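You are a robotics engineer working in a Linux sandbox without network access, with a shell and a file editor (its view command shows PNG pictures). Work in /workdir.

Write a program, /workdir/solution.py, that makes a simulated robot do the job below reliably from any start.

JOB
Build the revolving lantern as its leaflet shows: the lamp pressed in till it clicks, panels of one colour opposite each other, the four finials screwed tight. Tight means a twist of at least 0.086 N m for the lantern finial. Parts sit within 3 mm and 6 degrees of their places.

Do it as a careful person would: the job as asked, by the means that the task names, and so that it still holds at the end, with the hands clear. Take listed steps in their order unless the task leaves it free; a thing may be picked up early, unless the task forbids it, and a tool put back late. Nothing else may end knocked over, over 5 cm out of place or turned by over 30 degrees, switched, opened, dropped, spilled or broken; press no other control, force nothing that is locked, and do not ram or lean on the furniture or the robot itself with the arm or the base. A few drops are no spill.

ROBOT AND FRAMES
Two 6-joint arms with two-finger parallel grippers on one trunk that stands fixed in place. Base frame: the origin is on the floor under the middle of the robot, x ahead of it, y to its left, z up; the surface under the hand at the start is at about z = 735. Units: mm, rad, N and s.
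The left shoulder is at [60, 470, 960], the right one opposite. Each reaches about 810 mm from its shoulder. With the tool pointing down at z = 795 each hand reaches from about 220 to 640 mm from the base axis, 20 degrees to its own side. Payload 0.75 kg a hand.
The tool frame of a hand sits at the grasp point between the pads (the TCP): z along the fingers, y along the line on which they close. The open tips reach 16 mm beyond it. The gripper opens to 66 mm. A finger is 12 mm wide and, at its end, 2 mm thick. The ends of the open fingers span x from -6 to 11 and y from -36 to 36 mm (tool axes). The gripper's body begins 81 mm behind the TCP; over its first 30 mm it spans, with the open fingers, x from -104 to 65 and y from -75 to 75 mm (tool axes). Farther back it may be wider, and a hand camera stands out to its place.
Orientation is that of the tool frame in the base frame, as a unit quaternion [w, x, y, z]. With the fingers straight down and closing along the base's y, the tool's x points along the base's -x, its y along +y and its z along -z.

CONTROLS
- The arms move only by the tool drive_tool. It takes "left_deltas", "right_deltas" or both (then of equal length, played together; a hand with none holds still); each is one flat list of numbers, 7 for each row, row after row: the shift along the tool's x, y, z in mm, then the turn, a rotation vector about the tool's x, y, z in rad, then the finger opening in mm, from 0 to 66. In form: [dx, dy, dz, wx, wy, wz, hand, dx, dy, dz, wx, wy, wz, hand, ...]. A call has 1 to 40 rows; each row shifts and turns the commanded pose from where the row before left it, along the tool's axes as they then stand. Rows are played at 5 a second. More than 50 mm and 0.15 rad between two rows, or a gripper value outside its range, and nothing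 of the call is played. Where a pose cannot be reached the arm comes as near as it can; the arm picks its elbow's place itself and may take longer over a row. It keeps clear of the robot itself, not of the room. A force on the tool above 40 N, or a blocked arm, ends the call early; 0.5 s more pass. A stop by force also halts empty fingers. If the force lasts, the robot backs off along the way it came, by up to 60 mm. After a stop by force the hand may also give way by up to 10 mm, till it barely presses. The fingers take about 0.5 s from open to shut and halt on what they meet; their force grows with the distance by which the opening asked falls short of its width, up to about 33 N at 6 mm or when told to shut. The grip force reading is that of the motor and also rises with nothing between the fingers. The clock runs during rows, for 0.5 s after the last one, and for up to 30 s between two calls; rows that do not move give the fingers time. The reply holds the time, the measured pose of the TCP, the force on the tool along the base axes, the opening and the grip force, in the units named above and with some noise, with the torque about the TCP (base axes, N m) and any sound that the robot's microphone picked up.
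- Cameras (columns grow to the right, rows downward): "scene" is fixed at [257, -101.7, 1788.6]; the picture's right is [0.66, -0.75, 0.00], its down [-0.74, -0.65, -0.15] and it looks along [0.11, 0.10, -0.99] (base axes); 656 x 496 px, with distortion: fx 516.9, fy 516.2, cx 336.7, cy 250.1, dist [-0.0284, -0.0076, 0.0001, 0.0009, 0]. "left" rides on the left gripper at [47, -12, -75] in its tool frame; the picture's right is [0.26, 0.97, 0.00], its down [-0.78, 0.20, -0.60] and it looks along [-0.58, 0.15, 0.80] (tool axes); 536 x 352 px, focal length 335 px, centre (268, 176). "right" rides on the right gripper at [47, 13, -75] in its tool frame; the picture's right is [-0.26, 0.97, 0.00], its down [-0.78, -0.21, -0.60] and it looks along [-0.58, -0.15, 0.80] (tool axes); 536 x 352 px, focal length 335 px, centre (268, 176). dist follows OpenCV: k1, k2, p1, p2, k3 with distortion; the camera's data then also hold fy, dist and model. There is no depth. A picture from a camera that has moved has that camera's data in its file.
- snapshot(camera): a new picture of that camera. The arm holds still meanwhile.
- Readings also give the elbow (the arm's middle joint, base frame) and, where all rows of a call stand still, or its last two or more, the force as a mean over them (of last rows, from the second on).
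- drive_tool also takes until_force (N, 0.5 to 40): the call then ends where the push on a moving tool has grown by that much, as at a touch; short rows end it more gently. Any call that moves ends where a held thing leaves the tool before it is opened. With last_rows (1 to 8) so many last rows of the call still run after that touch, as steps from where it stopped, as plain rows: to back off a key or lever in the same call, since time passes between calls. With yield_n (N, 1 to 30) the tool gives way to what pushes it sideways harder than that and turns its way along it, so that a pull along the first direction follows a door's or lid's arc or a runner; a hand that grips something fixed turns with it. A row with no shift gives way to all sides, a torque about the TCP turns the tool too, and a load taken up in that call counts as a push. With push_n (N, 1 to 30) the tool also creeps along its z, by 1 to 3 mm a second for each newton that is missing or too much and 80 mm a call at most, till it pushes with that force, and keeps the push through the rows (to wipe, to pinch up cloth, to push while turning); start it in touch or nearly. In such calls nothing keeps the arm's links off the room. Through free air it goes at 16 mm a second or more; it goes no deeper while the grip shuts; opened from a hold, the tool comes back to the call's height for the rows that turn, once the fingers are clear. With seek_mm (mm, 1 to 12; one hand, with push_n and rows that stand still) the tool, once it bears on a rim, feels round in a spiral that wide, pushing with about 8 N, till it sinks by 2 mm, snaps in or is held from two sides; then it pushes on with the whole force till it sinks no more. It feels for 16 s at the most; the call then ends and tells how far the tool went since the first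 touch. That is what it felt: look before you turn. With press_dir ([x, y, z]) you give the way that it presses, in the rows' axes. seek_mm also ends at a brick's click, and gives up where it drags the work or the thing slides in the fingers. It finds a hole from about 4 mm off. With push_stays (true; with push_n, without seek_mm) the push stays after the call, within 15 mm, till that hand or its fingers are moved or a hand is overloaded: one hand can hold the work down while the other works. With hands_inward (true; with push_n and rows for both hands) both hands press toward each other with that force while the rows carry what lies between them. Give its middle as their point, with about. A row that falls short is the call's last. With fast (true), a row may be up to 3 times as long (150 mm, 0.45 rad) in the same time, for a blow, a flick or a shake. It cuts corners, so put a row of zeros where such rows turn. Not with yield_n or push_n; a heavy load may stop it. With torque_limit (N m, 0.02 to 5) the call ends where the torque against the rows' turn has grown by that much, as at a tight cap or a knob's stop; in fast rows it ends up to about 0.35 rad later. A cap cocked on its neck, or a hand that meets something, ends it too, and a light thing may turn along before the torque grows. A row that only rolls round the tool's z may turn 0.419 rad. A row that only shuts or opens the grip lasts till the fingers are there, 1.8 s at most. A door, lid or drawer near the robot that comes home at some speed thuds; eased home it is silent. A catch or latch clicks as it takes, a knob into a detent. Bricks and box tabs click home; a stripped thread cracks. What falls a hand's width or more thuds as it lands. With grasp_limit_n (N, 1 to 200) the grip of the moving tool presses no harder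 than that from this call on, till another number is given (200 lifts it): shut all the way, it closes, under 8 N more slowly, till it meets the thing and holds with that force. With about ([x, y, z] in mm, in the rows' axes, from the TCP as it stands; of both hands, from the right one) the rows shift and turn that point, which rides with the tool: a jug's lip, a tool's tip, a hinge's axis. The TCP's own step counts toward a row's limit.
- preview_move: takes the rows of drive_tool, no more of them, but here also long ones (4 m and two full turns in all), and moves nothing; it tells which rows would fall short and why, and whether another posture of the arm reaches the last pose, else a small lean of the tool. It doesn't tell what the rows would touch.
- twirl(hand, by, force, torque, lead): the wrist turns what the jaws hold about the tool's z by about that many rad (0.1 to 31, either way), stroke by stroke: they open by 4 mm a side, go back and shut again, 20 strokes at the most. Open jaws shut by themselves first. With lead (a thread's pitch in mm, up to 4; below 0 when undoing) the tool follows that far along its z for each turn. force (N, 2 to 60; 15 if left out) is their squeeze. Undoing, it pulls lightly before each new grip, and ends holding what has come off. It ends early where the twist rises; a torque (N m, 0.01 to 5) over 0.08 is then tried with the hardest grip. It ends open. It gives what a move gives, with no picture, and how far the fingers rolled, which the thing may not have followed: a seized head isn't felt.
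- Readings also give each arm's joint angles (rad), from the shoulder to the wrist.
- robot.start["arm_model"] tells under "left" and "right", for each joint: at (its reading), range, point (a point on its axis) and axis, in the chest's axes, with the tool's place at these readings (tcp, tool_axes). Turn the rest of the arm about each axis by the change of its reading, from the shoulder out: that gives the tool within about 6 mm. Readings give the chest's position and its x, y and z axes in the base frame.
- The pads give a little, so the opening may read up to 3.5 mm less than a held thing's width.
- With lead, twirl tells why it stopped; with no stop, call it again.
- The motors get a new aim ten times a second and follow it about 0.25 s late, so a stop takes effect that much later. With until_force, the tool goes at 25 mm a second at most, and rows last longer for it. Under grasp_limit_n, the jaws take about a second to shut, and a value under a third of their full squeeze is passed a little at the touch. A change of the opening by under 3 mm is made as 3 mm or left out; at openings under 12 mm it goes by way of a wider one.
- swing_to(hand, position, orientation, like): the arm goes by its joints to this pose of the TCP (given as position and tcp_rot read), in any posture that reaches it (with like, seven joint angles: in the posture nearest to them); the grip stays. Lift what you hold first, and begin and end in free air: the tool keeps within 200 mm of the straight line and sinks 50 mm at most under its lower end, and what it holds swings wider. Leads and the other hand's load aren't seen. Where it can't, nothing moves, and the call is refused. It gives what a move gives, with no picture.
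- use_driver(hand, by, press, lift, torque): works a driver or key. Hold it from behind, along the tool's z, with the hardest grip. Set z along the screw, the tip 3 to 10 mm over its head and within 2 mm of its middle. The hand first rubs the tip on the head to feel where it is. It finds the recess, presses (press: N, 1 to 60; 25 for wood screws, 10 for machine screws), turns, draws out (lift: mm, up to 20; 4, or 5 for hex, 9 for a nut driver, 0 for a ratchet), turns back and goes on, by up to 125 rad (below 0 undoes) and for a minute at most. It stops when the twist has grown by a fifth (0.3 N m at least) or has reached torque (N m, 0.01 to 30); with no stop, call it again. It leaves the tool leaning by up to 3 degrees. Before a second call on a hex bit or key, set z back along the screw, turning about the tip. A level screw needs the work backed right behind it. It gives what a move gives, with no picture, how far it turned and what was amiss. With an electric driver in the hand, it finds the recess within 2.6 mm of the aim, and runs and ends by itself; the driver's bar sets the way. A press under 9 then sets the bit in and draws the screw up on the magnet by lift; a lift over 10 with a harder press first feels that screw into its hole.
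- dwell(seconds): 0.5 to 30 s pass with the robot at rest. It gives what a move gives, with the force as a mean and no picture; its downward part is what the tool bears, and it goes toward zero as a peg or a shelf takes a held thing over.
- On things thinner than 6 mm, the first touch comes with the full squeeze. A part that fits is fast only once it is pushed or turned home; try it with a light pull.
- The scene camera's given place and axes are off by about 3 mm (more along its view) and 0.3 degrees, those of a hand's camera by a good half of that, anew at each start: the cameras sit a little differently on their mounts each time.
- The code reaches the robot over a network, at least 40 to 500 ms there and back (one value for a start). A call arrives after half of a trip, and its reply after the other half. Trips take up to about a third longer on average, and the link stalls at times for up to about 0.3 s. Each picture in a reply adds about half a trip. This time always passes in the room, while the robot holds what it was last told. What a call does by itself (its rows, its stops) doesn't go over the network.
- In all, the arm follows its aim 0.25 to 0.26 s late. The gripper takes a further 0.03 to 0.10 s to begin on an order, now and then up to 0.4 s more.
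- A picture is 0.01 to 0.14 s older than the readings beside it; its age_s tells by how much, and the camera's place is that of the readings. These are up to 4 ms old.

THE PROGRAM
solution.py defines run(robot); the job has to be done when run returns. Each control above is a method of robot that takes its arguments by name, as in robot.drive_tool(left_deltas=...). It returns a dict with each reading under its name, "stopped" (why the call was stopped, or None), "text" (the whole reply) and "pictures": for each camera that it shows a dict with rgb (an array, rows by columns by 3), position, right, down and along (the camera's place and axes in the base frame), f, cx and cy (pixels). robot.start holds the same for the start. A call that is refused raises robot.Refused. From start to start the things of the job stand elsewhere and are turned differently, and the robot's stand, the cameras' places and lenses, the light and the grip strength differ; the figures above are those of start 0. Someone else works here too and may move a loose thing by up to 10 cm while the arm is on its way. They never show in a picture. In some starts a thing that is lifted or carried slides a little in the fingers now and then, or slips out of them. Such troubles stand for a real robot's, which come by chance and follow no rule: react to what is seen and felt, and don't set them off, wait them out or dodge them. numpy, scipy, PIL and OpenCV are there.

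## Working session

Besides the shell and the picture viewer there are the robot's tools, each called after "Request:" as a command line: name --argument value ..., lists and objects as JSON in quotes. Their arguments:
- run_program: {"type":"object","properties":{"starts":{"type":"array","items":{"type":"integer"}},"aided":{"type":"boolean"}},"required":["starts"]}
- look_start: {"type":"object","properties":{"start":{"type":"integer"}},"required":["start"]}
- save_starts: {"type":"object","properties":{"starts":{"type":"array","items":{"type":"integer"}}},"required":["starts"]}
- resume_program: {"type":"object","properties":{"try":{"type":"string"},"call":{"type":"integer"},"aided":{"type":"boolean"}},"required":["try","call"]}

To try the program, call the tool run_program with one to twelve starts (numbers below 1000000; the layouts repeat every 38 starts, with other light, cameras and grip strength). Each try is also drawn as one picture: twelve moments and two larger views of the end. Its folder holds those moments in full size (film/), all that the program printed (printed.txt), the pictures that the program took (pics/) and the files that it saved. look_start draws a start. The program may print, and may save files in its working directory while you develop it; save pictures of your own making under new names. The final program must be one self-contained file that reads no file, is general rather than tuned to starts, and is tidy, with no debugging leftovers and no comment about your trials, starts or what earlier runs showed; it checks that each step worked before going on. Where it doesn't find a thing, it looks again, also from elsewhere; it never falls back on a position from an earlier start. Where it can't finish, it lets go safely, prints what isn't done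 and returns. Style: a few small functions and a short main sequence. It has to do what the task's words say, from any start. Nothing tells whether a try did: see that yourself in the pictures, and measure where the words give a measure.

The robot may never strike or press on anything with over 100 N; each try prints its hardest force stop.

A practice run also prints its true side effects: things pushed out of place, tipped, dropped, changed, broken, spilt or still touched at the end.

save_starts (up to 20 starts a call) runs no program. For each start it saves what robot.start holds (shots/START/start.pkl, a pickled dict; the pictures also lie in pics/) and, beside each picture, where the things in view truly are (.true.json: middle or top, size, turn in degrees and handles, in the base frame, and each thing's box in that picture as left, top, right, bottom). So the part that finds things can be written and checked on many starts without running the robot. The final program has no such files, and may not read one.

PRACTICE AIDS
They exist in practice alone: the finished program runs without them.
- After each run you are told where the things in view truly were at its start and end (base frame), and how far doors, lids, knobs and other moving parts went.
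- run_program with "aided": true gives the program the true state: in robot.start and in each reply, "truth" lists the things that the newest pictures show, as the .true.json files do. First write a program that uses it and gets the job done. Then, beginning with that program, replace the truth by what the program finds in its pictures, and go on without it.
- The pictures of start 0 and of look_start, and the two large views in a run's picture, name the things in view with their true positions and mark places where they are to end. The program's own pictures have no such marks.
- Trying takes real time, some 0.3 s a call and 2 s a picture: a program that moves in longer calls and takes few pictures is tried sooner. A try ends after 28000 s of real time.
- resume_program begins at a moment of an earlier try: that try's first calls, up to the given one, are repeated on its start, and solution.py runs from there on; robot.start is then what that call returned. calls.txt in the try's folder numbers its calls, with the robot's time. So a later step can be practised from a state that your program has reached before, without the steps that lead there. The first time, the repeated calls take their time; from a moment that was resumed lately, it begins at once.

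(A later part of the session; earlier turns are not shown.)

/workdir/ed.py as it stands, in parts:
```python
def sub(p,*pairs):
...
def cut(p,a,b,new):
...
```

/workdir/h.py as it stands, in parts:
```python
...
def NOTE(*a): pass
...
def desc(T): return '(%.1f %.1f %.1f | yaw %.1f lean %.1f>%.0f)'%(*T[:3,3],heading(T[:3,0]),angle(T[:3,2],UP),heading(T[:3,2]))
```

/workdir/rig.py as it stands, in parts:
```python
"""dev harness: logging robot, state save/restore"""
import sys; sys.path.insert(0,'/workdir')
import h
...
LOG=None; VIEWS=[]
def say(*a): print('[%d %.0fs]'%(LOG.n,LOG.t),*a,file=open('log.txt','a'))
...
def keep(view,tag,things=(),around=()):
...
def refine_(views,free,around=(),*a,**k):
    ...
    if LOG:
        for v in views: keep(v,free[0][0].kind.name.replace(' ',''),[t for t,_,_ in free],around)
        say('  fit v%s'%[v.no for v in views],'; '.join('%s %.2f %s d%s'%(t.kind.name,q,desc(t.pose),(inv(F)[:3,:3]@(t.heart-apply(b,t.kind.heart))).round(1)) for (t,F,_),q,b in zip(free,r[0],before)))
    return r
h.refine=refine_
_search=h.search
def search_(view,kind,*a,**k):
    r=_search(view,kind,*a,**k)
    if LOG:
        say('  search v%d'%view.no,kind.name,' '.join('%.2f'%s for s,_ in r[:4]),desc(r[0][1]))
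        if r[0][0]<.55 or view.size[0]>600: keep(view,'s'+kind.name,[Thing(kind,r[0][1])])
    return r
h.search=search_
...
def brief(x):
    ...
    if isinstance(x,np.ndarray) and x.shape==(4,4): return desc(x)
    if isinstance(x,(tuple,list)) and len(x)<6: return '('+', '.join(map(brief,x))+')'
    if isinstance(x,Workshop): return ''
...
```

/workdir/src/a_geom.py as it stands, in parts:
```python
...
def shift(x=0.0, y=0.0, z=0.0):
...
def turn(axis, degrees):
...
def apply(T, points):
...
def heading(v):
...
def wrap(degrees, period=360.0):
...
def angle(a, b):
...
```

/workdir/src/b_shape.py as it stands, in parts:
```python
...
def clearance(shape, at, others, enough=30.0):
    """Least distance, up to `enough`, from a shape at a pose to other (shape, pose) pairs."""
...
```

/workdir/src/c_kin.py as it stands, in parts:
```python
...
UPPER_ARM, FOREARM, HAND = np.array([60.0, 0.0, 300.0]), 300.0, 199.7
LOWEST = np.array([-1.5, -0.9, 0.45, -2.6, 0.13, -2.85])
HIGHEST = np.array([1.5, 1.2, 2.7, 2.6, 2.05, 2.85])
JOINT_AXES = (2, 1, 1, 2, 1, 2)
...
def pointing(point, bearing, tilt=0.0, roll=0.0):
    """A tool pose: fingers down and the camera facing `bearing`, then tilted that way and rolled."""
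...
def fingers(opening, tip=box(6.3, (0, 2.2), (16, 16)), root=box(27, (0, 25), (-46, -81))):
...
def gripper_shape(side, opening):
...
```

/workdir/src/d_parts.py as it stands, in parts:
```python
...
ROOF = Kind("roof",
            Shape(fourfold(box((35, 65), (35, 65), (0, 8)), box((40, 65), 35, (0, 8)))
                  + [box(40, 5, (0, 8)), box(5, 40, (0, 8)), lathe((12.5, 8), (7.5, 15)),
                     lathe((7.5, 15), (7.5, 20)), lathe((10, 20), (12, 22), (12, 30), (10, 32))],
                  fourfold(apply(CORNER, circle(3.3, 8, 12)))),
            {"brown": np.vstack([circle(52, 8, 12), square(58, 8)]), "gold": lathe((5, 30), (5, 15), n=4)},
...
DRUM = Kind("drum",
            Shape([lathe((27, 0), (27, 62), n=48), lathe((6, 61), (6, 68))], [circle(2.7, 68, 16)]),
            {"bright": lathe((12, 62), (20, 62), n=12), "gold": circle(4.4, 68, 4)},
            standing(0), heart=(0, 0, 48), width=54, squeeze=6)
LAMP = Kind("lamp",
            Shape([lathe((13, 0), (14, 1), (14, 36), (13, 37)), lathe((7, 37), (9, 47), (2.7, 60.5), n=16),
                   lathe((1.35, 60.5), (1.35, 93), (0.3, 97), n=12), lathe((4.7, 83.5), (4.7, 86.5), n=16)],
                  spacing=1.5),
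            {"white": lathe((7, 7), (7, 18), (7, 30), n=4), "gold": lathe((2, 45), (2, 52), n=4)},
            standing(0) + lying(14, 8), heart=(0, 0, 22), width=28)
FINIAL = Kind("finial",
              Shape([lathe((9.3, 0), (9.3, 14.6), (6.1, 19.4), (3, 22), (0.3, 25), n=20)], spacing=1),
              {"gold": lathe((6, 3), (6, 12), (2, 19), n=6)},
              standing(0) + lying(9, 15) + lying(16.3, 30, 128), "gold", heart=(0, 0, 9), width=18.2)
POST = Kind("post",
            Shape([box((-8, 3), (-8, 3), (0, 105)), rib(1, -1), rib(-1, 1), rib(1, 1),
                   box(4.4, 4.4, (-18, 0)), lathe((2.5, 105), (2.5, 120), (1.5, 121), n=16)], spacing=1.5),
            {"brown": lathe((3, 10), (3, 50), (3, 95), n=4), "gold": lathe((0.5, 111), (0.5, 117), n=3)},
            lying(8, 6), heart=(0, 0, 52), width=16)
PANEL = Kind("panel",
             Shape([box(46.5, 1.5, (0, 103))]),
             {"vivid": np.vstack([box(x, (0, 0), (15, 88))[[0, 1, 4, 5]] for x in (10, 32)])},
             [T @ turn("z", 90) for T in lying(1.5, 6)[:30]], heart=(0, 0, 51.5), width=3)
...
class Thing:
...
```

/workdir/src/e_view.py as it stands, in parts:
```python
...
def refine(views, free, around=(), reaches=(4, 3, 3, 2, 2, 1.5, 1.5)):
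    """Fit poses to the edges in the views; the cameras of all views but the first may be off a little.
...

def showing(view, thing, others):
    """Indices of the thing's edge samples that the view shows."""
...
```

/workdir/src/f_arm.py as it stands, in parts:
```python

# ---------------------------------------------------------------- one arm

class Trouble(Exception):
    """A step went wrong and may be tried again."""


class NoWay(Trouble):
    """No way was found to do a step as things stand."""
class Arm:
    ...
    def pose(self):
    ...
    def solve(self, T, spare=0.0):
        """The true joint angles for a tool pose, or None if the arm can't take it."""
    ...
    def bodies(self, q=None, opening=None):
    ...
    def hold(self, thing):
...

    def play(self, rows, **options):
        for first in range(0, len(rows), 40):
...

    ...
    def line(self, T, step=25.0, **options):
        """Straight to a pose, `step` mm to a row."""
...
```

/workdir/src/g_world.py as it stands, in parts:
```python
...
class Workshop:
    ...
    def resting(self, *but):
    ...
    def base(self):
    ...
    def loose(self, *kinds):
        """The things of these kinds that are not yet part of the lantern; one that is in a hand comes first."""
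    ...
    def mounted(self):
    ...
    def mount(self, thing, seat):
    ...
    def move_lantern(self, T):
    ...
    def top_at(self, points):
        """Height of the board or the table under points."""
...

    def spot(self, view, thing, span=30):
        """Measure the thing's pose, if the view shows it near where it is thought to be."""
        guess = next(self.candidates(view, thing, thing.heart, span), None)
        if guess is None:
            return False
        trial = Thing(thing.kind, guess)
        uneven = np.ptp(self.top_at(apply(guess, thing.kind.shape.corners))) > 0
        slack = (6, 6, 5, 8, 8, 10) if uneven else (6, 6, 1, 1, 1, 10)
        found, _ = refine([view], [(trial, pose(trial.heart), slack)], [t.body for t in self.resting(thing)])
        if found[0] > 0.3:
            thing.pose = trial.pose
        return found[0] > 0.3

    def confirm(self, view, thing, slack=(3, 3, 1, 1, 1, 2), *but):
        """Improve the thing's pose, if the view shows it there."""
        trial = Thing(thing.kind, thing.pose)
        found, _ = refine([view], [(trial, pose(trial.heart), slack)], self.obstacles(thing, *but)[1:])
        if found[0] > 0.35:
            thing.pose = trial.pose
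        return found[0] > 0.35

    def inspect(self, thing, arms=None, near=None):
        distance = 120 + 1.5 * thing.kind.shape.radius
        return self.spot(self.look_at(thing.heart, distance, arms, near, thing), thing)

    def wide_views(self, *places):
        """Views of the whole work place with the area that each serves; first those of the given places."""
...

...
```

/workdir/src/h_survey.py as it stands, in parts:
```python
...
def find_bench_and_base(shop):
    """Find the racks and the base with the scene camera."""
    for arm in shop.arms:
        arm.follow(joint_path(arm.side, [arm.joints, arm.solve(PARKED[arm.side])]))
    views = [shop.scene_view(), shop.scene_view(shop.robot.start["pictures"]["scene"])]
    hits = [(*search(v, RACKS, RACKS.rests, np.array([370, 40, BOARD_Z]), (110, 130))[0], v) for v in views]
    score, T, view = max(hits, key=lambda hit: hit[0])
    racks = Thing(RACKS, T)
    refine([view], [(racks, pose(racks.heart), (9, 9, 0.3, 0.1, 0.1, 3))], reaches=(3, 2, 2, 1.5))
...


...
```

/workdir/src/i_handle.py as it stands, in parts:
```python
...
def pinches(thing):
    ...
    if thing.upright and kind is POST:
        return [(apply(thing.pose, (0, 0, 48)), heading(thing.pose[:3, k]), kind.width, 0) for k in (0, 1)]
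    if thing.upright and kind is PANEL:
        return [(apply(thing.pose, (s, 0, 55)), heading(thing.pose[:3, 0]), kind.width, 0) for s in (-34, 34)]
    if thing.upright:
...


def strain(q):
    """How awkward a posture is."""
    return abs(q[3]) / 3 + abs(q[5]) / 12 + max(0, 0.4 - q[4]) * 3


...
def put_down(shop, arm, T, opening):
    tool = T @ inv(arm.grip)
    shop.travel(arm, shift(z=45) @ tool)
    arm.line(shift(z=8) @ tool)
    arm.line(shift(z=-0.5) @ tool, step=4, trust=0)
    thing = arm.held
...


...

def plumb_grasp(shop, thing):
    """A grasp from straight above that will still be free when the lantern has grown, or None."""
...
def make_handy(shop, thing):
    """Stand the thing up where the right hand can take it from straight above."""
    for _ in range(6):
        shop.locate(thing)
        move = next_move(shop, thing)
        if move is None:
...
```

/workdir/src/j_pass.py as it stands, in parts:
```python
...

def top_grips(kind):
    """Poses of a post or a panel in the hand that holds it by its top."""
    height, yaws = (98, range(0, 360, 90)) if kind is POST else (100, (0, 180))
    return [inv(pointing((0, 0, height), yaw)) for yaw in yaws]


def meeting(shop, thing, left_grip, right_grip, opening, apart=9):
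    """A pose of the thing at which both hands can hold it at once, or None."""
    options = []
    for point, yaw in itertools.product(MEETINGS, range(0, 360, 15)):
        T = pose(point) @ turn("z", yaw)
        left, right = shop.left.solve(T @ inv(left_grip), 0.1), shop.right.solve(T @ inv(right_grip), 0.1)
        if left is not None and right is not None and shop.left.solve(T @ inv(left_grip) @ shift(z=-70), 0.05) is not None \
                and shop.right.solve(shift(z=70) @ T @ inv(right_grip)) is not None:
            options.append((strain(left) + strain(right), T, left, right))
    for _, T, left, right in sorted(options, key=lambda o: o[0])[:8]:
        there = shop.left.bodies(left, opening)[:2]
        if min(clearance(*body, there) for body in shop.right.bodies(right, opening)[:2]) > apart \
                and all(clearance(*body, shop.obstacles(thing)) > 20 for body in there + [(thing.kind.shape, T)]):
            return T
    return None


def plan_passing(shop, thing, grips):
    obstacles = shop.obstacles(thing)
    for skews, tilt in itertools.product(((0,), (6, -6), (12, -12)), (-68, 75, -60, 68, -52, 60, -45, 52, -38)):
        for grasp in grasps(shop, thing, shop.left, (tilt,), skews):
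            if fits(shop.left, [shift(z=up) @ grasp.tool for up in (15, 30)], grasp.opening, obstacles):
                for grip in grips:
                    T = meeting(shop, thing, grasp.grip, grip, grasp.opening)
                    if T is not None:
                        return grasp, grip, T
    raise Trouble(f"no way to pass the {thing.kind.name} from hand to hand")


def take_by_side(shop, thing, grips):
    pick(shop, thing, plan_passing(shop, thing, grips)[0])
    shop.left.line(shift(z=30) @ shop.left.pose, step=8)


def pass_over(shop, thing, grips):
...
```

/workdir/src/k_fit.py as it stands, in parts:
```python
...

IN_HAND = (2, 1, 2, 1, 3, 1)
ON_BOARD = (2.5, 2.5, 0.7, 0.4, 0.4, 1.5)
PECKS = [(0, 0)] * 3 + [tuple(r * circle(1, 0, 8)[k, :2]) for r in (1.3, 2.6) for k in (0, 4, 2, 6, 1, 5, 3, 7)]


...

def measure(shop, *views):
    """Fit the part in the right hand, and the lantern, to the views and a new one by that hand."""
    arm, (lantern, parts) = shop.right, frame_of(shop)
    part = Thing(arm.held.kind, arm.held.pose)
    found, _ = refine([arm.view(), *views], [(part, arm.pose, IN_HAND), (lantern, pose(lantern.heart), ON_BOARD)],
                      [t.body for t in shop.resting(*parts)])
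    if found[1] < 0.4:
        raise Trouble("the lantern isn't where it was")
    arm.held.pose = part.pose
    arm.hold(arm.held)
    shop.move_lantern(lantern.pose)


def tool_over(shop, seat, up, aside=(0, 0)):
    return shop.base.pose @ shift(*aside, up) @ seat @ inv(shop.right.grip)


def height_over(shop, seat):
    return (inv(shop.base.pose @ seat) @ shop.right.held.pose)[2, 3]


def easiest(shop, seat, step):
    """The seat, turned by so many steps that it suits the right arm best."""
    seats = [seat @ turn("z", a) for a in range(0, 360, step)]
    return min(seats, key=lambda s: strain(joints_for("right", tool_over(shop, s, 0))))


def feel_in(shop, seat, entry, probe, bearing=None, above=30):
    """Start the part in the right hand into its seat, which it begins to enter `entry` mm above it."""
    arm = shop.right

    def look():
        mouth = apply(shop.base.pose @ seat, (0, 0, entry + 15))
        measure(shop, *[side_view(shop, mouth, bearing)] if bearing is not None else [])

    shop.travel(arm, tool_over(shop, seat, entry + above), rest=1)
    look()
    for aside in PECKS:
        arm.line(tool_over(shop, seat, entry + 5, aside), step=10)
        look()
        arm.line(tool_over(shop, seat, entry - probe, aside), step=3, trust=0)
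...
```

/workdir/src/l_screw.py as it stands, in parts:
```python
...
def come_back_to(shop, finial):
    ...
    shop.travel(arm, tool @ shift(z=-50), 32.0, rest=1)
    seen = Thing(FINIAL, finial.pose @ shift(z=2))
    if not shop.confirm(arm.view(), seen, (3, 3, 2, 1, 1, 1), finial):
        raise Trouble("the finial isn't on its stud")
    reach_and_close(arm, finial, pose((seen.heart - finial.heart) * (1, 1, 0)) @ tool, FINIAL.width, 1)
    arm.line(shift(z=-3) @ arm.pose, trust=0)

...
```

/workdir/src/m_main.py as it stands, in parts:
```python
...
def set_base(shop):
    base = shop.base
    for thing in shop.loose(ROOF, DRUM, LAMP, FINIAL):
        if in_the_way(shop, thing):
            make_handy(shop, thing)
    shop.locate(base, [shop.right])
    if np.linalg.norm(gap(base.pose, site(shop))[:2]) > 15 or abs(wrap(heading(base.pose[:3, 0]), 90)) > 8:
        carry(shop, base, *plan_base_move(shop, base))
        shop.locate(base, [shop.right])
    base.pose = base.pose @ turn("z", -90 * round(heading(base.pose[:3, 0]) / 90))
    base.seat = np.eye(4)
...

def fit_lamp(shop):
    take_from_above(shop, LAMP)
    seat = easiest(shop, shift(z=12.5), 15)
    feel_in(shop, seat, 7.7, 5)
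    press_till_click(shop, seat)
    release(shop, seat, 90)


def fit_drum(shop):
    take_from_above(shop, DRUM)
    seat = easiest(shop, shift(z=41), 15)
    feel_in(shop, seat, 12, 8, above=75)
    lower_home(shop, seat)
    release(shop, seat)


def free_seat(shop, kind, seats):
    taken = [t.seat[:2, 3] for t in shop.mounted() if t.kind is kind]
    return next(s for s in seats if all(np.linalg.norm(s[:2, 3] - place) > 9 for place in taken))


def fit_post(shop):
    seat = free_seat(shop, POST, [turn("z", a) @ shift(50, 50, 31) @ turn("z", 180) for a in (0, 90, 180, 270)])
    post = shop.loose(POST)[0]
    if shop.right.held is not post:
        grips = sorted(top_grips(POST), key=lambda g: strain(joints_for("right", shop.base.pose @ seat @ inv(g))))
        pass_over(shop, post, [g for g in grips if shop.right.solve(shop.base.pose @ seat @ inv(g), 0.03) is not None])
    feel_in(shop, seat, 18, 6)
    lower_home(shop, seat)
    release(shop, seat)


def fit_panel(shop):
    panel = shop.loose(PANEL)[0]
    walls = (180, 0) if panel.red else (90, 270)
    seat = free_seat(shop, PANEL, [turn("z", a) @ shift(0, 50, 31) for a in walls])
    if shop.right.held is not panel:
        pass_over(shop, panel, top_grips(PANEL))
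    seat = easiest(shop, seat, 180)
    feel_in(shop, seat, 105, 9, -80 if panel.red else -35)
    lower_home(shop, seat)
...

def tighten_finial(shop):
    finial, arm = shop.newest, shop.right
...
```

```bash
cd /workdir; python - <<'E'
import sys; sys.path.insert(0,'/workdir')
from ed import *
sub('src/c_kin.py',("-2.6, 0.13, -2.85])","-2.6, 0.13, -3.0])"),("2.6, 2.05, 2.85])","2.6, 2.05, 3.0])"))
sub('src/e_view.py',("def showing(",'''def best_fit(view, thing, frame, slack, around=(), drops=(0,)):
    """The best of the fits that begin with the thing lowered by one of the drops: its share of edges, its pose."""
    fits = []
    for drop in drops:
        trial = Thing(thing.kind, shift(z=-drop) @ thing.pose)
        found, _ = refine([view], [(trial, frame, slack)], around)
        fits.append((found[0] - 0.005 * abs(drop), trial.pose))
    return max(fits, key=lambda fit: fit[0])


def showing('''))
cut('src/g_world.py','    def spot(self','    def wide_views(','''    def spot(self, view, thing, span=30):
        """Measure the thing's pose, if the view shows it near where it is thought to be."""
        guess = next(self.candidates(view, thing, thing.heart, span), None)
        if guess is None:
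            return False
        trial = Thing(thing.kind, guess)
        uneven = np.ptp(self.top_at(apply(guess, thing.kind.shape.corners))) > 0
        slack = (6, 6, 5, 8, 8, 10) if uneven else (6, 6, 1, 1, 1, 10)
        found, T = best_fit(view, trial, pose(trial.heart), slack, [t.body for t in self.resting(thing)])
        if found > 0.3:
            thing.pose = T
        return found > 0.3

    def confirm(self, view, thing, enough=0.35):
        """Improve the thing's pose, if the view shows it there."""
        found, T = best_fit(view, thing, pose(thing.heart), (3, 3, 1, 1, 1, 2), self.obstacles(thing)[1:])
        if found > enough:
            thing.pose = T
        return found > enough

    def inspect(self, thing, arms=None, near=None):
        view = self.look_at(thing.heart, 120 + 1.5 * thing.kind.shape.radius, arms, near, thing)
        return self.spot(view, thing) or self.confirm(view, thing, 0.6)

''')
sub('src/f_arm.py',('''    def play(self''','''    def check_grip(self, view, slack=IN_HAND, around=()):
        """Measure how the held thing sits, for it may have slid in the fingers."""
        found, T = best_fit(view, self.held, self.pose, slack, around, (0, 4, 8, 13, -4))
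        NOTE("grip", self.held.kind.name, round(found, 2), gap(np.eye(4), inv(self.pose) @ T @ inv(self.grip)), gap(self.held.pose, T)[:3].round(1))
        if found > 0.3:
            self.held.pose = T
            self.hold(self.held)
        return found > 0.3

    def play(self'''),
('''class Trouble(''','''IN_HAND = (2, 1, 2, 1, 3, 1)


class Trouble('''),
("# ---------------------------------------------------------------- one arm\n\n","# ---------------------------------------------------------------- one arm\n\n"))
sub('src/k_fit.py',("IN_HAND = (2, 1, 2, 1, 3, 1)\n",""))
sub('src/i_handle.py',("max(0, 0.4 - q[4]) * 3","max(0, 0.4 - q[4]) * 3 + max(0, 0.95 - q[2]) * 3"),
("""        return [(apply(thing.pose, (0, 0, 48)), heading(thing.pose[:3, k]), kind.width, 0) for k in (0, 1)]""",
"""        return [(apply(thing.pose, (0, 0, z)), heading(thing.pose[:3, k]), kind.width, abs(z - 48) / 40)
                for k in (0, 1) for z in (48, 56)]"""),
("""        return [(apply(thing.pose, (s, 0, 55)), heading(thing.pose[:3, 0]), kind.width, 0) for s in (-34, 34)]""",
"""        return [(apply(thing.pose, (s, 0, z)), heading(thing.pose[:3, 0]), kind.width, abs(z - 55) / 40)
                for s in (-34, 34) for z in (55, 75)]"""),
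("""    tool = T @ inv(arm.grip)
    shop.travel(arm, shift(z=45) @ tool)
    arm.line(shift(z=8) @ tool)
""","""    shop.travel(arm, shift(z=45) @ T @ inv(arm.grip), rest=1)
    before = arm.grip
    arm.check_grip(arm.view())
    tool = T @ inv(arm.grip)
    if arm.solve(tool) is None:
        tool = T @ inv(before)
    arm.line(shift(z=8) @ tool)
"""),
('''def plumb_grasp(''','''def unload(shop, arm):
    """Set what the hand holds down at a free place."""
    thing = arm.held
    grasp = Grasp(arm, arm.pose, arm.grip, arm.width, min(66, round(arm.width + 14)))
    attitude = np.eye(4) if thing.upright and thing.kind not in (POST, PANEL) else thing.kind.rests[-1]
    for _, goal in landings(shop, thing, grasp, attitude):
        return put_down(shop, arm, goal, grasp.opening)
    raise NoWay(f"no place to put the {thing.kind.name}")


def plumb_grasp('''),
("""    for _ in range(6):
        shop.locate(thing)
""","""    for arm in shop.arms:
        if arm.held:
            unload(shop, arm)
    for _ in range(6):
        shop.locate(thing)
"""))
cut('src/j_pass.py','def top_grips(',None,'''def top_grips(kind):
    """Poses of a post or a panel in the hand that holds it by its top, the straight ones first."""
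    height, yaws = (98, range(0, 360, 90)) if kind is POST else (100, (0, 180))
    return [inv(pointing((0, 0, height), yaw, tilt)) for tilt in (0, 12, -12, 24, -24) for yaw in yaws]


def meeting(shop, thing, left_grip, right_grip, opening, apart):
    """A pose of the thing at which both hands can hold it at once, or None."""
    (left, right), options = shop.arms, []
    if clearance(gripper_shape("left", opening), inv(left_grip), [(gripper_shape("right", opening), inv(right_grip))]) < apart:
        return None
    for point, yaw in itertools.product(MEETINGS, range(0, 360, 15)):
        T = pose(point) @ turn("z", yaw)
        postures_ = [arm.solve(T @ inv(grip) @ shift(z=-back), 0.1 - back / 1000)
                     for arm, grip in ((left, left_grip), (right, right_grip)) for back in (0, 70)]
        if all(q is not None for q in postures_):
            options.append((strain(postures_[0]) + strain(postures_[2]), T, postures_[0], postures_[2]))
    for _, T, left_joints, right_joints in sorted(options, key=lambda o: o[0])[:8]:
        there = left.bodies(left_joints, opening)[:2]
        if min(clearance(*body, there) for body in right.bodies(right_joints, opening)[:2]) > apart - 1 \\
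                and all(clearance(*body, shop.obstacles(thing)) > 20 for body in there + [(thing.kind.shape, T)]):
            return T
    return None


def plan_passing(shop, thing, grips):
    """A grasp by the left hand from which the right hand can take the thing with one of the grips."""
    obstacles, opening = shop.obstacles(thing), thing.kind.width + 13
    for skews, tilt in itertools.product(((0,), (6, -6), (12, -12), (18, -18)), (-68, 75, -60, 68, -52, 60, -45, 52, -38)):
        for grasp in grasps(shop, thing, shop.left, (tilt,), skews):
            if fits(shop.left, [shift(z=up) @ grasp.tool for up in (15, 30)], grasp.opening, obstacles) \\
                    and any(meeting(shop, thing, grasp.grip, grip, opening, 11) is not None for grip in grips):
                return grasp
    raise NoWay(f"no way to pass the {thing.kind.name} from hand to hand")


def pass_over(shop, thing, seats):
    """The left hand takes the thing by its side and gives it to the right hand, which takes it by its top."""
    (left, right), opening = shop.arms, thing.kind.width + 13

    def effort(grip):
        ways = [right.solve(shop.base.pose @ seat @ inv(grip), 0.05) for seat in seats]
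        return min([strain(q) for q in ways if q is not None], default=99) + angle(grip[:3, 2], -UP) / 20

    grips = sorted((grip for grip in top_grips(thing.kind) if effort(grip) < 9), key=effort)
    if left.held is not thing:
        pick(shop, thing, plan_passing(shop, thing, grips))
        left.line(shift(z=30) @ left.pose, step=8)
    meetings = ((grip, meeting(shop, thing, left.grip, grip, opening, apart)) for apart in (11, 7) for grip in grips)
    grip, T = next((m for m in meetings if m[1] is not None), (None, None))
    if T is None:
        raise NoWay(f"the hands can't meet at the {thing.kind.name}")
    shop.travel(left, T @ inv(left.grip))
    shop.travel(right, thing.pose @ inv(grip) @ shift(z=-60), opening, rest=1)
    if not left.check_grip(right.view(), (3, 3, 3, 1.5, 3, 1.5), left.bodies()[:1]):
        raise Trouble(f"the {thing.kind.name} doesn't show in the left hand")
    reach_and_close(right, thing, thing.pose @ inv(grip), thing.kind.width, 1)
    right.hold(thing)
    let_go(left, opening + 8)
''')
sub('src/d_parts.py',("heart=(0, 0, 52), width=16)","heart=(0, 0, 52), width=16)"))
cut('src/k_fit.py','def measure(',None,'''def measure(shop, *views):
    """Fit the part in the right hand, and the lantern, to the views and a new one by that hand."""
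    arm, (lantern, parts) = shop.right, frame_of(shop)
    views, around = [arm.view(), *views], [t.body for t in shop.resting(*parts)]
    if not arm.check_grip(views[0], around=around + [lantern.body]):
        raise Trouble(f"the {arm.held.kind.name} sits askew in the hand")
    part = Thing(arm.held.kind, arm.held.pose)
    found, _ = refine(views, [(part, arm.pose, IN_HAND), (lantern, pose(lantern.heart), ON_BOARD)], around)
    if found[1] < 0.4:
        raise Trouble("the lantern isn't where it was")
    arm.held.pose = part.pose
    arm.hold(arm.held)
    shop.move_lantern(lantern.pose)


def tool_over(shop, seat, up, aside=(0, 0)):
    return shop.base.pose @ shift(*aside, up) @ seat @ inv(shop.right.grip)


def height_over(shop, seat):
    return (inv(shop.base.pose @ seat) @ shop.right.held.pose)[2, 3]


def easiest(shop, seat, step):
    """The seat, turned by so many steps that it suits the right arm best."""
    def effort(seat):
        q = shop.right.solve(tool_over(shop, seat, 0))
        return 99 if q is None else strain(q)

    return min((seat @ turn("z", a) for a in range(0, 360, step)), key=effort)


def lower_home(shop, seat):
    """Lower the part till it bears on its seat; if it sticks, press a little harder. Gives whether it got there."""
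    for press in (3, 5):
        shop.right.line(tool_over(shop, seat, -press), step=8, trust=0)
        measure(shop)
        NOTE("seated", gap(tool_over(shop, seat, 0), shop.right.pose))
        if height_over(shop, seat) < 2.2:
            return True
    return False


def press_home(shop, seat):
    """Press harder and harder till a click is heard. Gives whether it was."""
    arm = shop.right
    for press in range(2, 19, 2):
        if any("snap" in sound or "click" in sound for sound in arm.sounds):
            return True
        arm.line(tool_over(shop, seat, -press), step=4, trust=0)
        NOTE("press", press, gap(tool_over(shop, seat, 0), arm.pose))
    return False


def set_in(shop, seat, entry, probe, finish=lower_home, bearing=None, above=30):
    """Feel the part in the right hand into its seat, which it begins to enter `entry` mm above it.

    The left hand watches along the bearing; without one, only once the part has missed.
    """
    arm = shop.right

    def look():
        mouth = apply(shop.base.pose @ seat, (0, 0, entry + 15))
        measure(shop, *[side_view(shop, mouth, bearing)] if bearing is not None else [])

    shop.travel(arm, tool_over(shop, seat, entry + above), rest=1)
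    look()
    arm.sounds.clear()
    for aside in PECKS:
        arm.line(tool_over(shop, seat, entry + 5, aside), step=10)
        look()
        arm.line(tool_over(shop, seat, entry - probe, aside), step=3, trust=0)
        NOTE("peck", np.round(aside, 1), gap(tool_over(shop, seat, entry - probe), arm.pose))
        if height_over(shop, seat) < entry - min(probe, entry) / 2 and finish(shop, seat):
            return
        bearing = bearing or -60
    arm.line(tool_over(shop, seat, entry + above), step=10)
    raise Trouble(f"the {arm.held.kind.name} didn't go in")


def check_seated(shop, part):
    around = [t.body for t in shop.resting(part)]
    found, T = best_fit(shop.right.view(), part, pose(part.heart), (2, 2, 2, 2, 2, 2), around, (0, -5, -11))
    NOTE("left", part.kind.name, round(found, 2), gap(part.pose, T))


def release(shop, seat, back=60):
    """Take the push off the part, leave it in its seat and see that it stays there."""
    arm, part = shop.right, shop.right.held
    arm.line(arm.pose, trust=0)
    let_go(arm, min(66, part.kind.width + 13), back)
    shop.mount(part, seat)
    check_seated(shop, part)
''')
sub('src/l_screw.py',("""    seen = Thing(FINIAL, finial.pose @ shift(z=2))
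    if not shop.confirm(arm.view(), seen, (3, 3, 2, 1, 1, 1), finial):
        raise Trouble("the finial isn't on its stud")
    reach_and_close(arm, finial, pose((seen.heart - finial.heart) * (1, 1, 0)) @ tool, FINIAL.width, 1)
""","""    found, T = best_fit(arm.view(), finial, pose(finial.heart), (3, 3, 2, 1, 1, 1), drops=(0, -4))
    if found < 0.35:
        raise Trouble("the finial isn't on its stud")
    reach_and_close(arm, finial, pose(gap(finial.pose, T)[:3] * (1, 1, 0)) @ tool, FINIAL.width, 1)
"""))
cut('src/m_main.py','def fit_lamp(','def tighten_finial(','''def fit_lamp(shop):
    take_from_above(shop, LAMP)
    seat = easiest(shop, shift(z=12.5), 15)
    set_in(shop, seat, 7.7, 5, press_home)
    release(shop, seat, 90)


def fit_drum(shop):
    take_from_above(shop, DRUM)
    seat = easiest(shop, shift(z=41), 15)
    set_in(shop, seat, 10.5, 7, above=75)
    release(shop, seat)


def free_seat(shop, kind, seats):
    taken = [t.seat[:2, 3] for t in shop.mounted() if t.kind is kind]
    return next(s for s in seats if all(np.linalg.norm(s[:2, 3] - place) > 9 for place in taken))


def fit_post(shop):
    post = shop.loose(POST)[0]
    seat = free_seat(shop, POST, [turn("z", a) @ shift(50, 50, 31) @ turn("z", 180) for a in (0, 90, 180, 270)])
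    if shop.right.held is not post:
        pass_over(shop, post, [seat])
    set_in(shop, seat, 18, 6)
    release(shop, seat)


def fit_panel(shop):
    panel = shop.loose(PANEL)[0]
    seat = free_seat(shop, PANEL, [turn("z", a) @ shift(0, 50, 31) for a in ((180, 0) if panel.red else (90, 270))])
    if shop.right.held is not panel:
        pass_over(shop, panel, [seat, seat @ turn("z", 180)])
    seat = easiest(shop, seat, 180)
    set_in(shop, seat, 105, 9, bearing=-80 if panel.red else -35)
    release(shop, seat)


def fit_roof(shop):
    take_from_above(shop, ROOF)
    seat = easiest(shop, shift(z=136), 90)
    set_in(shop, seat, 16, 7, bearing=-60)
    release(shop, seat)


def start_finial(shop):
    finial = take_from_above(shop, FINIAL)
    seat = free_seat(shop, FINIAL, [turn("z", a) @ shift(50, 50, 144) for a in (0, 180, 90, 270)])
    set_in(shop, easiest(shop, seat @ shift(z=4.2), 15), 3.8, 6)
    shop.mount(finial, seat)


''')
sub('src/m_main.py',("""    base = shop.base
    for thing in shop.loose(ROOF, DRUM, LAMP, FINIAL):
        if in_the_way(shop, thing):
            make_handy(shop, thing)
    shop.locate(base, [shop.right])
""","""    base = shop.base
    if shop.right.held is base:
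        put_down(shop, shop.right, min((site(shop) @ turn("z", a) for a in range(0, 360, 90)),
                                       key=lambda T: angle(T[:3, 0], base.pose[:3, 0])), 27)
    for thing in shop.loose(ROOF, DRUM, LAMP, FINIAL):
        if in_the_way(shop, thing):
            make_handy(shop, thing)
    shop.locate(base, [shop.right])
"""))
sub('rig.py',("    if LOG:\n        for v in views: keep(","    if LOG and sys._getframe(1).f_code.co_name!='best_fit':\n        for v in views: keep("),
("h.refine=refine_\n","""h.refine=refine_
_bf=h.best_fit
def bf(view,thing,frame,slack,around=(),drops=(0,)):
    f,T=_bf(view,thing,frame,slack,around,drops)
    if LOG: keep(view,'b'+thing.kind.name,[Thing(thing.kind,T)]); say('  fit v%d %s %.2f %s d%s'%(view.no,thing.kind.name,f,desc(T),(apply(T,thing.kind.heart)-thing.heart).round(1)))
    return f,T
h.best_fit=bf
"""),("    if isinstance(x,(tuple,list)) and len(x)<6:","    if isinstance(x,(tuple,list)) and len(x)>=3: return '..'\n    if isinstance(x,(tuple,list)):"))
E
cat > t5.py <<'E'
from t3 import *
import h
class Stop(Exception): pass
def fake(shop,thing,g): raise Stop(g)
h.pick=fake
for i in list(map(int,sys.argv[1:])) or range(38):
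    shop=world(i); shop.things[8].pose=site(shop); t0=time.time(); out=[]
    order=[shop.things[k] for k in (3,2,1,0,4,5,6,7)]; shop.things=shop.things[:9]
    seats=[[turn('z',a)@shift(50,50,31)@turn('z',180)] for a in (0,90,180,270)]+[[turn('z',a)@shift(0,50,31)@turn('z',b) for b in (0,180)] for a in (180,0,90,270)]
    for t,s in zip(order,seats):
        try: pass_over(shop,t,s)
        except Stop as e:
            g=e.args[0]; q=shop.left.solve(g.tool); z=inv(g.grip)
            out.append('%d%s h%d s%d e%.1f'%(angle(g.tool[:3,2],-UP)+.5,'t' if g.tool[2,0]>0 else 'u',apply(z,(0,0,6))[2]+.5,round(wrap(heading(g.tool[:3,2])-heading(t.pose[:3,0]),90)),q[2]))
        except Trouble: out.append('FAIL')
        t.pose=shop.base.pose@s[0]
    print(i,'|'.join(out),'%.0fs'%(time.time()-t0),flush=True)
E
(python t5.py $(seq 0 18) > o1.txt 2>&1 & python t5.py $(seq 19 37) > o2.txt 2>&1; wait); cat o1.txt o2.txt
```

```text
0 68t h48 s0 e2.4|68t h48 s0 e2.3|68t h48 s0 e2.2|75u h48 s0 e2.1|68t h55 s0 e2.0|68t h55 s0 e1.8|68t h55 s0 e1.6|68t h55 s0 e1.3 0s
1 68t h48 s0 e2.2|68t h48 s0 e2.1|68t h48 s0 e2.1|75u h48 s0 e2.0|68t h55 s0 e1.7|68t h55 s0 e1.5|68t h55 s0 e1.2|68t h75 s0 e0.8 0s
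2 68t h48 s0 e2.2|68t h48 s0 e2.2|68t h48 s0 e2.1|75u h48 s0 e2.0|68t h55 s0 e1.8|68t h55 s0 e1.5|68t h55 s0 e1.3|68t h55 s0 e0.9 0s
3 68t h48 s0 e2.2|68t h48 s0 e2.2|68t h48 s0 e2.1|75u h48 s0 e2.0|68t h55 s0 e1.8|68t h55 s0 e1.6|68t h55 s0 e1.3|68t h55 s0 e1.0 0s
4 68t h48 s0 e2.1|68t h48 s0 e2.0|68t h48 s0 e2.0|75u h48 s0 e1.9|68t h55 s0 e1.6|68t h55 s0 e1.3|68t h55 s0 e1.0|60t h75 s6 e0.7 0s
5 68t h48 s0 e2.2|68t h48 s0 e2.1|68t h48 s0 e2.0|75u h48 s0 e1.9|68t h55 s0 e1.8|68t h55 s0 e1.5|68t h55 s0 e1.3|68t h55 s0 e0.9 0s
6 68t h48 s0 e2.2|68t h48 s0 e2.2|68t h48 s0 e2.0|75u h48 s0 e1.9|68t h55 s0 e1.8|68t h55 s0 e1.6|68t h55 s0 e1.3|68t h55 s0 e1.0 0s
7 68t h48 s0 e2.4|68t h48 s0 e2.3|68t h48 s0 e2.3|75u h48 s0 e2.2|68t h55 s0 e1.9|68t h55 s0 e1.7|68t h55 s0 e1.5|68t h55 s0 e1.2 0s
8 68t h48 s0 e2.1|68t h48 s0 e2.0|68t h48 s0 e2.0|75u h48 s0 e1.9|68t h55 s0 e1.6|68t h55 s0 e1.3|68t h55 s0 e1.0|60t h75 s6 e0.7 0s
9 68t h48 s0 e2.0|68t h48 s0 e2.0|68t h48 s0 e1.9|75u h48 s0 e1.7|68t h55 s0 e1.6|68t h55 s0 e1.3|68t h55 s0 e1.0|60t h79 s6 e0.7 0s
10 68t h48 s0 e2.3|68t h48 s0 e2.3|68t h48 s0 e2.2|75u h48 s0 e2.1|68t h55 s0 e1.9|68t h55 s0 e1.7|68t h55 s0 e1.5|68t h55 s0 e1.2 0s
11 68t h48 s0 e2.1|68t h48 s0 e2.0|68t h48 s0 e2.0|75u h48 s0 e1.9|68t h55 s0 e1.6|68t h55 s0 e1.3|68t h55 s0 e1.0|60t h75 s6 e0.7 0s
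12 68t h48 s0 e2.2|68t h48 s0 e2.2|68t h48 s0 e2.1|75u h48 s0 e2.0|68t h55 s0 e1.8|68t h55 s0 e1.6|68t h55 s0 e1.3|68t h55 s0 e1.0 0s
13 68t h48 s0 e1.9|68t h48 s0 e1.9|68t h48 s0 e1.9|75u h48 s0 e1.8|68t h55 s0 e1.4|68t h55 s0 e1.0|45t h80 s0 e0.5|60t h78 s18 e0.7 0s
14 68t h48 s0 e2.4|68t h48 s0 e2.4|68t h48 s0 e2.3|75u h48 s0 e2.1|68t h55 s0 e2.0|68t h55 s0 e1.8|68t h55 s0 e1.6|68t h55 s0 e1.3 0s
15 68t h48 s0 e2.1|68t h48 s0 e2.1|68t h48 s0 e2.0|75u h48 s0 e1.9|68t h55 s0 e1.6|68t h55 s0 e1.4|68t h55 s0 e1.1|68t h75 s6 e0.8 0s
16 68t h48 s0 e2.0|68t h48 s0 e1.9|68t h48 s0 e1.8|75u h48 s0 e1.7|68t h55 s0 e1.5|68t h55 s0 e1.3|68t h55 s0 e0.9|68t h58 s12 e0.9 0s
17 68t h48 s0 e2.2|68t h48 s0 e2.2|68t h48 s0 e2.1|75u h48 s0 e2.0|68t h55 s0 e1.8|68t h55 s0 e1.5|68t h55 s0 e1.3|68t h55 s0 e0.9 0s
18 68t h48 s0 e2.5|68t h48 s0 e2.4|68t h48 s0 e2.3|75u h48 s0 e2.2|68t h55 s0 e2.1|68t h55 s0 e1.9|68t h55 s0 e1.6|68t h55 s0 e1.4 0s
19 68t h48 s0 e2.1|68t h48 s0 e2.1|68t h48 s0 e2.1|75u h48 s0 e2.0|60t h55 s0 e1.7|60t h55 s0 e1.4|60t h55 s0 e1.1|52t h75 s0 e0.6 3s
20 68t h48 s0 e2.3|68t h48 s0 e2.2|68t h48 s0 e2.1|75u h48 s0 e2.0|68t h55 s0 e1.9|68t h55 s0 e1.7|68t h55 s0 e1.5|68t h55 s0 e1.2 0s
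21 68t h48 s0 e2.2|68t h48 s0 e2.1|68t h48 s0 e2.0|75u h48 s0 e1.8|68t h55 s0 e1.8|68t h55 s0 e1.6|68t h55 s0 e1.3|68t h55 s0 e1.0 0s
22 68t h48 s0 e2.1|68t h48 s0 e2.1|68t h48 s0 e2.0|75u h48 s0 e1.9|68t h55 s0 e1.7|68t h55 s0 e1.4|68t h55 s0 e1.1|60t h75 s0 e0.7 0s
23 68t h48 s0 e2.2|68t h48 s0 e2.1|68t h48 s0 e2.0|75u h48 s0 e1.8|68t h55 s0 e1.7|68t h55 s0 e1.5|68t h55 s0 e1.2|68t h55 s0 e0.9 0s
24 68t h48 s0 e2.1|68t h48 s0 e2.0|68t h48 s0 e1.9|75u h48 s0 e1.7|68t h55 s0 e1.7|68t h55 s0 e1.5|68t h55 s0 e1.2|68t h58 s0 e0.9 0s
25 68t h48 s0 e2.2|68t h48 s0 e2.1|68t h48 s0 e2.0|75u h48 s0 e1.9|68t h55 s0 e1.8|68t h55 s0 e1.5|68t h55 s0 e1.3|68t h55 s0 e0.9 0s
26 68t h48 s0 e2.5|68t h48 s0 e2.5|68t h48 s0 e2.4|75u h48 s-6 e2.2|68t h55 s0 e2.1|68t h55 s0 e1.9|68t h55 s0 e1.7|68t h55 s0 e1.4 0s
27 68t h48 s0 e2.1|68t h48 s0 e2.1|68t h48 s0 e2.0|75u h48 s0 e1.9|68t h55 s0 e1.6|68t h55 s0 e1.4|68t h55 s0 e1.1|45t h80 s0 e0.6 0s
28 68t h48 s0 e2.3|68t h48 s0 e2.2|68t h48 s0 e2.2|75u h48 s0 e2.0|68t h55 s0 e1.8|68t h55 s0 e1.6|68t h55 s0 e1.4|68t h55 s0 e1.1 0s
29 68t h48 s0 e2.1|68t h48 s0 e2.0|68t h48 s0 e1.9|75u h48 s0 e1.7|68t h55 s0 e1.6|68t h55 s0 e1.4|68t h55 s0 e1.1|68t h75 s6 e0.8 0s
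30 68t h48 s0 e2.1|68t h48 s0 e2.0|68t h48 s0 e1.9|75u h48 s0 e1.8|68t h55 s0 e1.6|68t h55 s0 e1.4|68t h55 s0 e1.0|68t h75 s6 e0.8 0s
31 68t h48 s0 e2.4|68t h48 s0 e2.3|68t h48 s0 e2.2|75u h48 s0 e2.1|68t h55 s0 e2.0|68t h55 s0 e1.8|68t h55 s0 e1.6|68t h55 s0 e1.3 0s
32 68t h48 s0 e2.1|68t h48 s0 e2.0|68t h48 s0 e2.0|75u h48 s0 e1.9|68t h55 s0 e1.6|68t h55 s0 e1.3|68t h55 s0 e1.0|60t h75 s6 e0.7 0s
33 68t h48 s0 e2.2|68t h48 s0 e2.1|68t h48 s0 e2.0|75u h48 s0 e1.8|68t h55 s0 e1.7|68t h55 s0 e1.5|68t h55 s0 e1.2|68t h55 s0 e0.9 0s
34 68t h48 s0 e2.2|68t h48 s0 e2.1|68t h48 s0 e2.0|75u h48 s0 e1.9|68t h55 s0 e1.8|68t h55 s0 e1.5|68t h55 s0 e1.3|68t h55 s0 e0.9 0s
35 68t h48 s0 e2.4|68t h48 s0 e2.3|68t h48 s0 e2.2|75u h48 s0 e2.1|68t h55 s0 e2.0|68t h55 s0 e1.8|68t h55 s0 e1.5|68t h55 s0 e1.3 0s
36 68t h48 s0 e2.3|68t h48 s0 e2.2|68t h48 s0 e2.1|75u h48 s0 e2.0|68t h55 s0 e1.8|68t h55 s0 e1.6|68t h55 s0 e1.3|68t h55 s0 e1.0 0s
37 68t h48 s0 e2.3|68t h48 s0 e2.2|68t h48 s0 e2.1|75u h48 s0 e1.9|68t h55 s0 e1.9|68t h55 s0 e1.7|68t h55 s0 e1.5|68t h55 s0 e1.2 0s
```

```bash
cd /workdir; ls; wc -l src/*.py
```

```text
__pycache__
cal6.pkl
crop.py
dev.py
ed.py
g1.py
g10.py
g11.py
g12.py
g2.py
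g3.py
g4.py
g5.py
g6.py
g7.py
g8.py
g9.py
h.py
last.sh
mont.py
o1.txt
o2.txt
pics
rig.py
runs
shots
show.py
solution.py
src
start0
t1.py
t2.py
t3.py
t4.py
t5.py
tr.py
v
xl.py
   70 src/a_geom.py
   98 src/b_shape.py
   82 src/c_kin.py
  113 src/d_parts.py
  232 src/e_view.py
  150 src/f_arm.py
  192 src/g_world.py
  119 src/h_survey.py
  243 src/i_handle.py
   66 src/j_pass.py
  137 src/k_fit.py
   58 src/l_screw.py
  145 src/m_main.py
 1705 total
```

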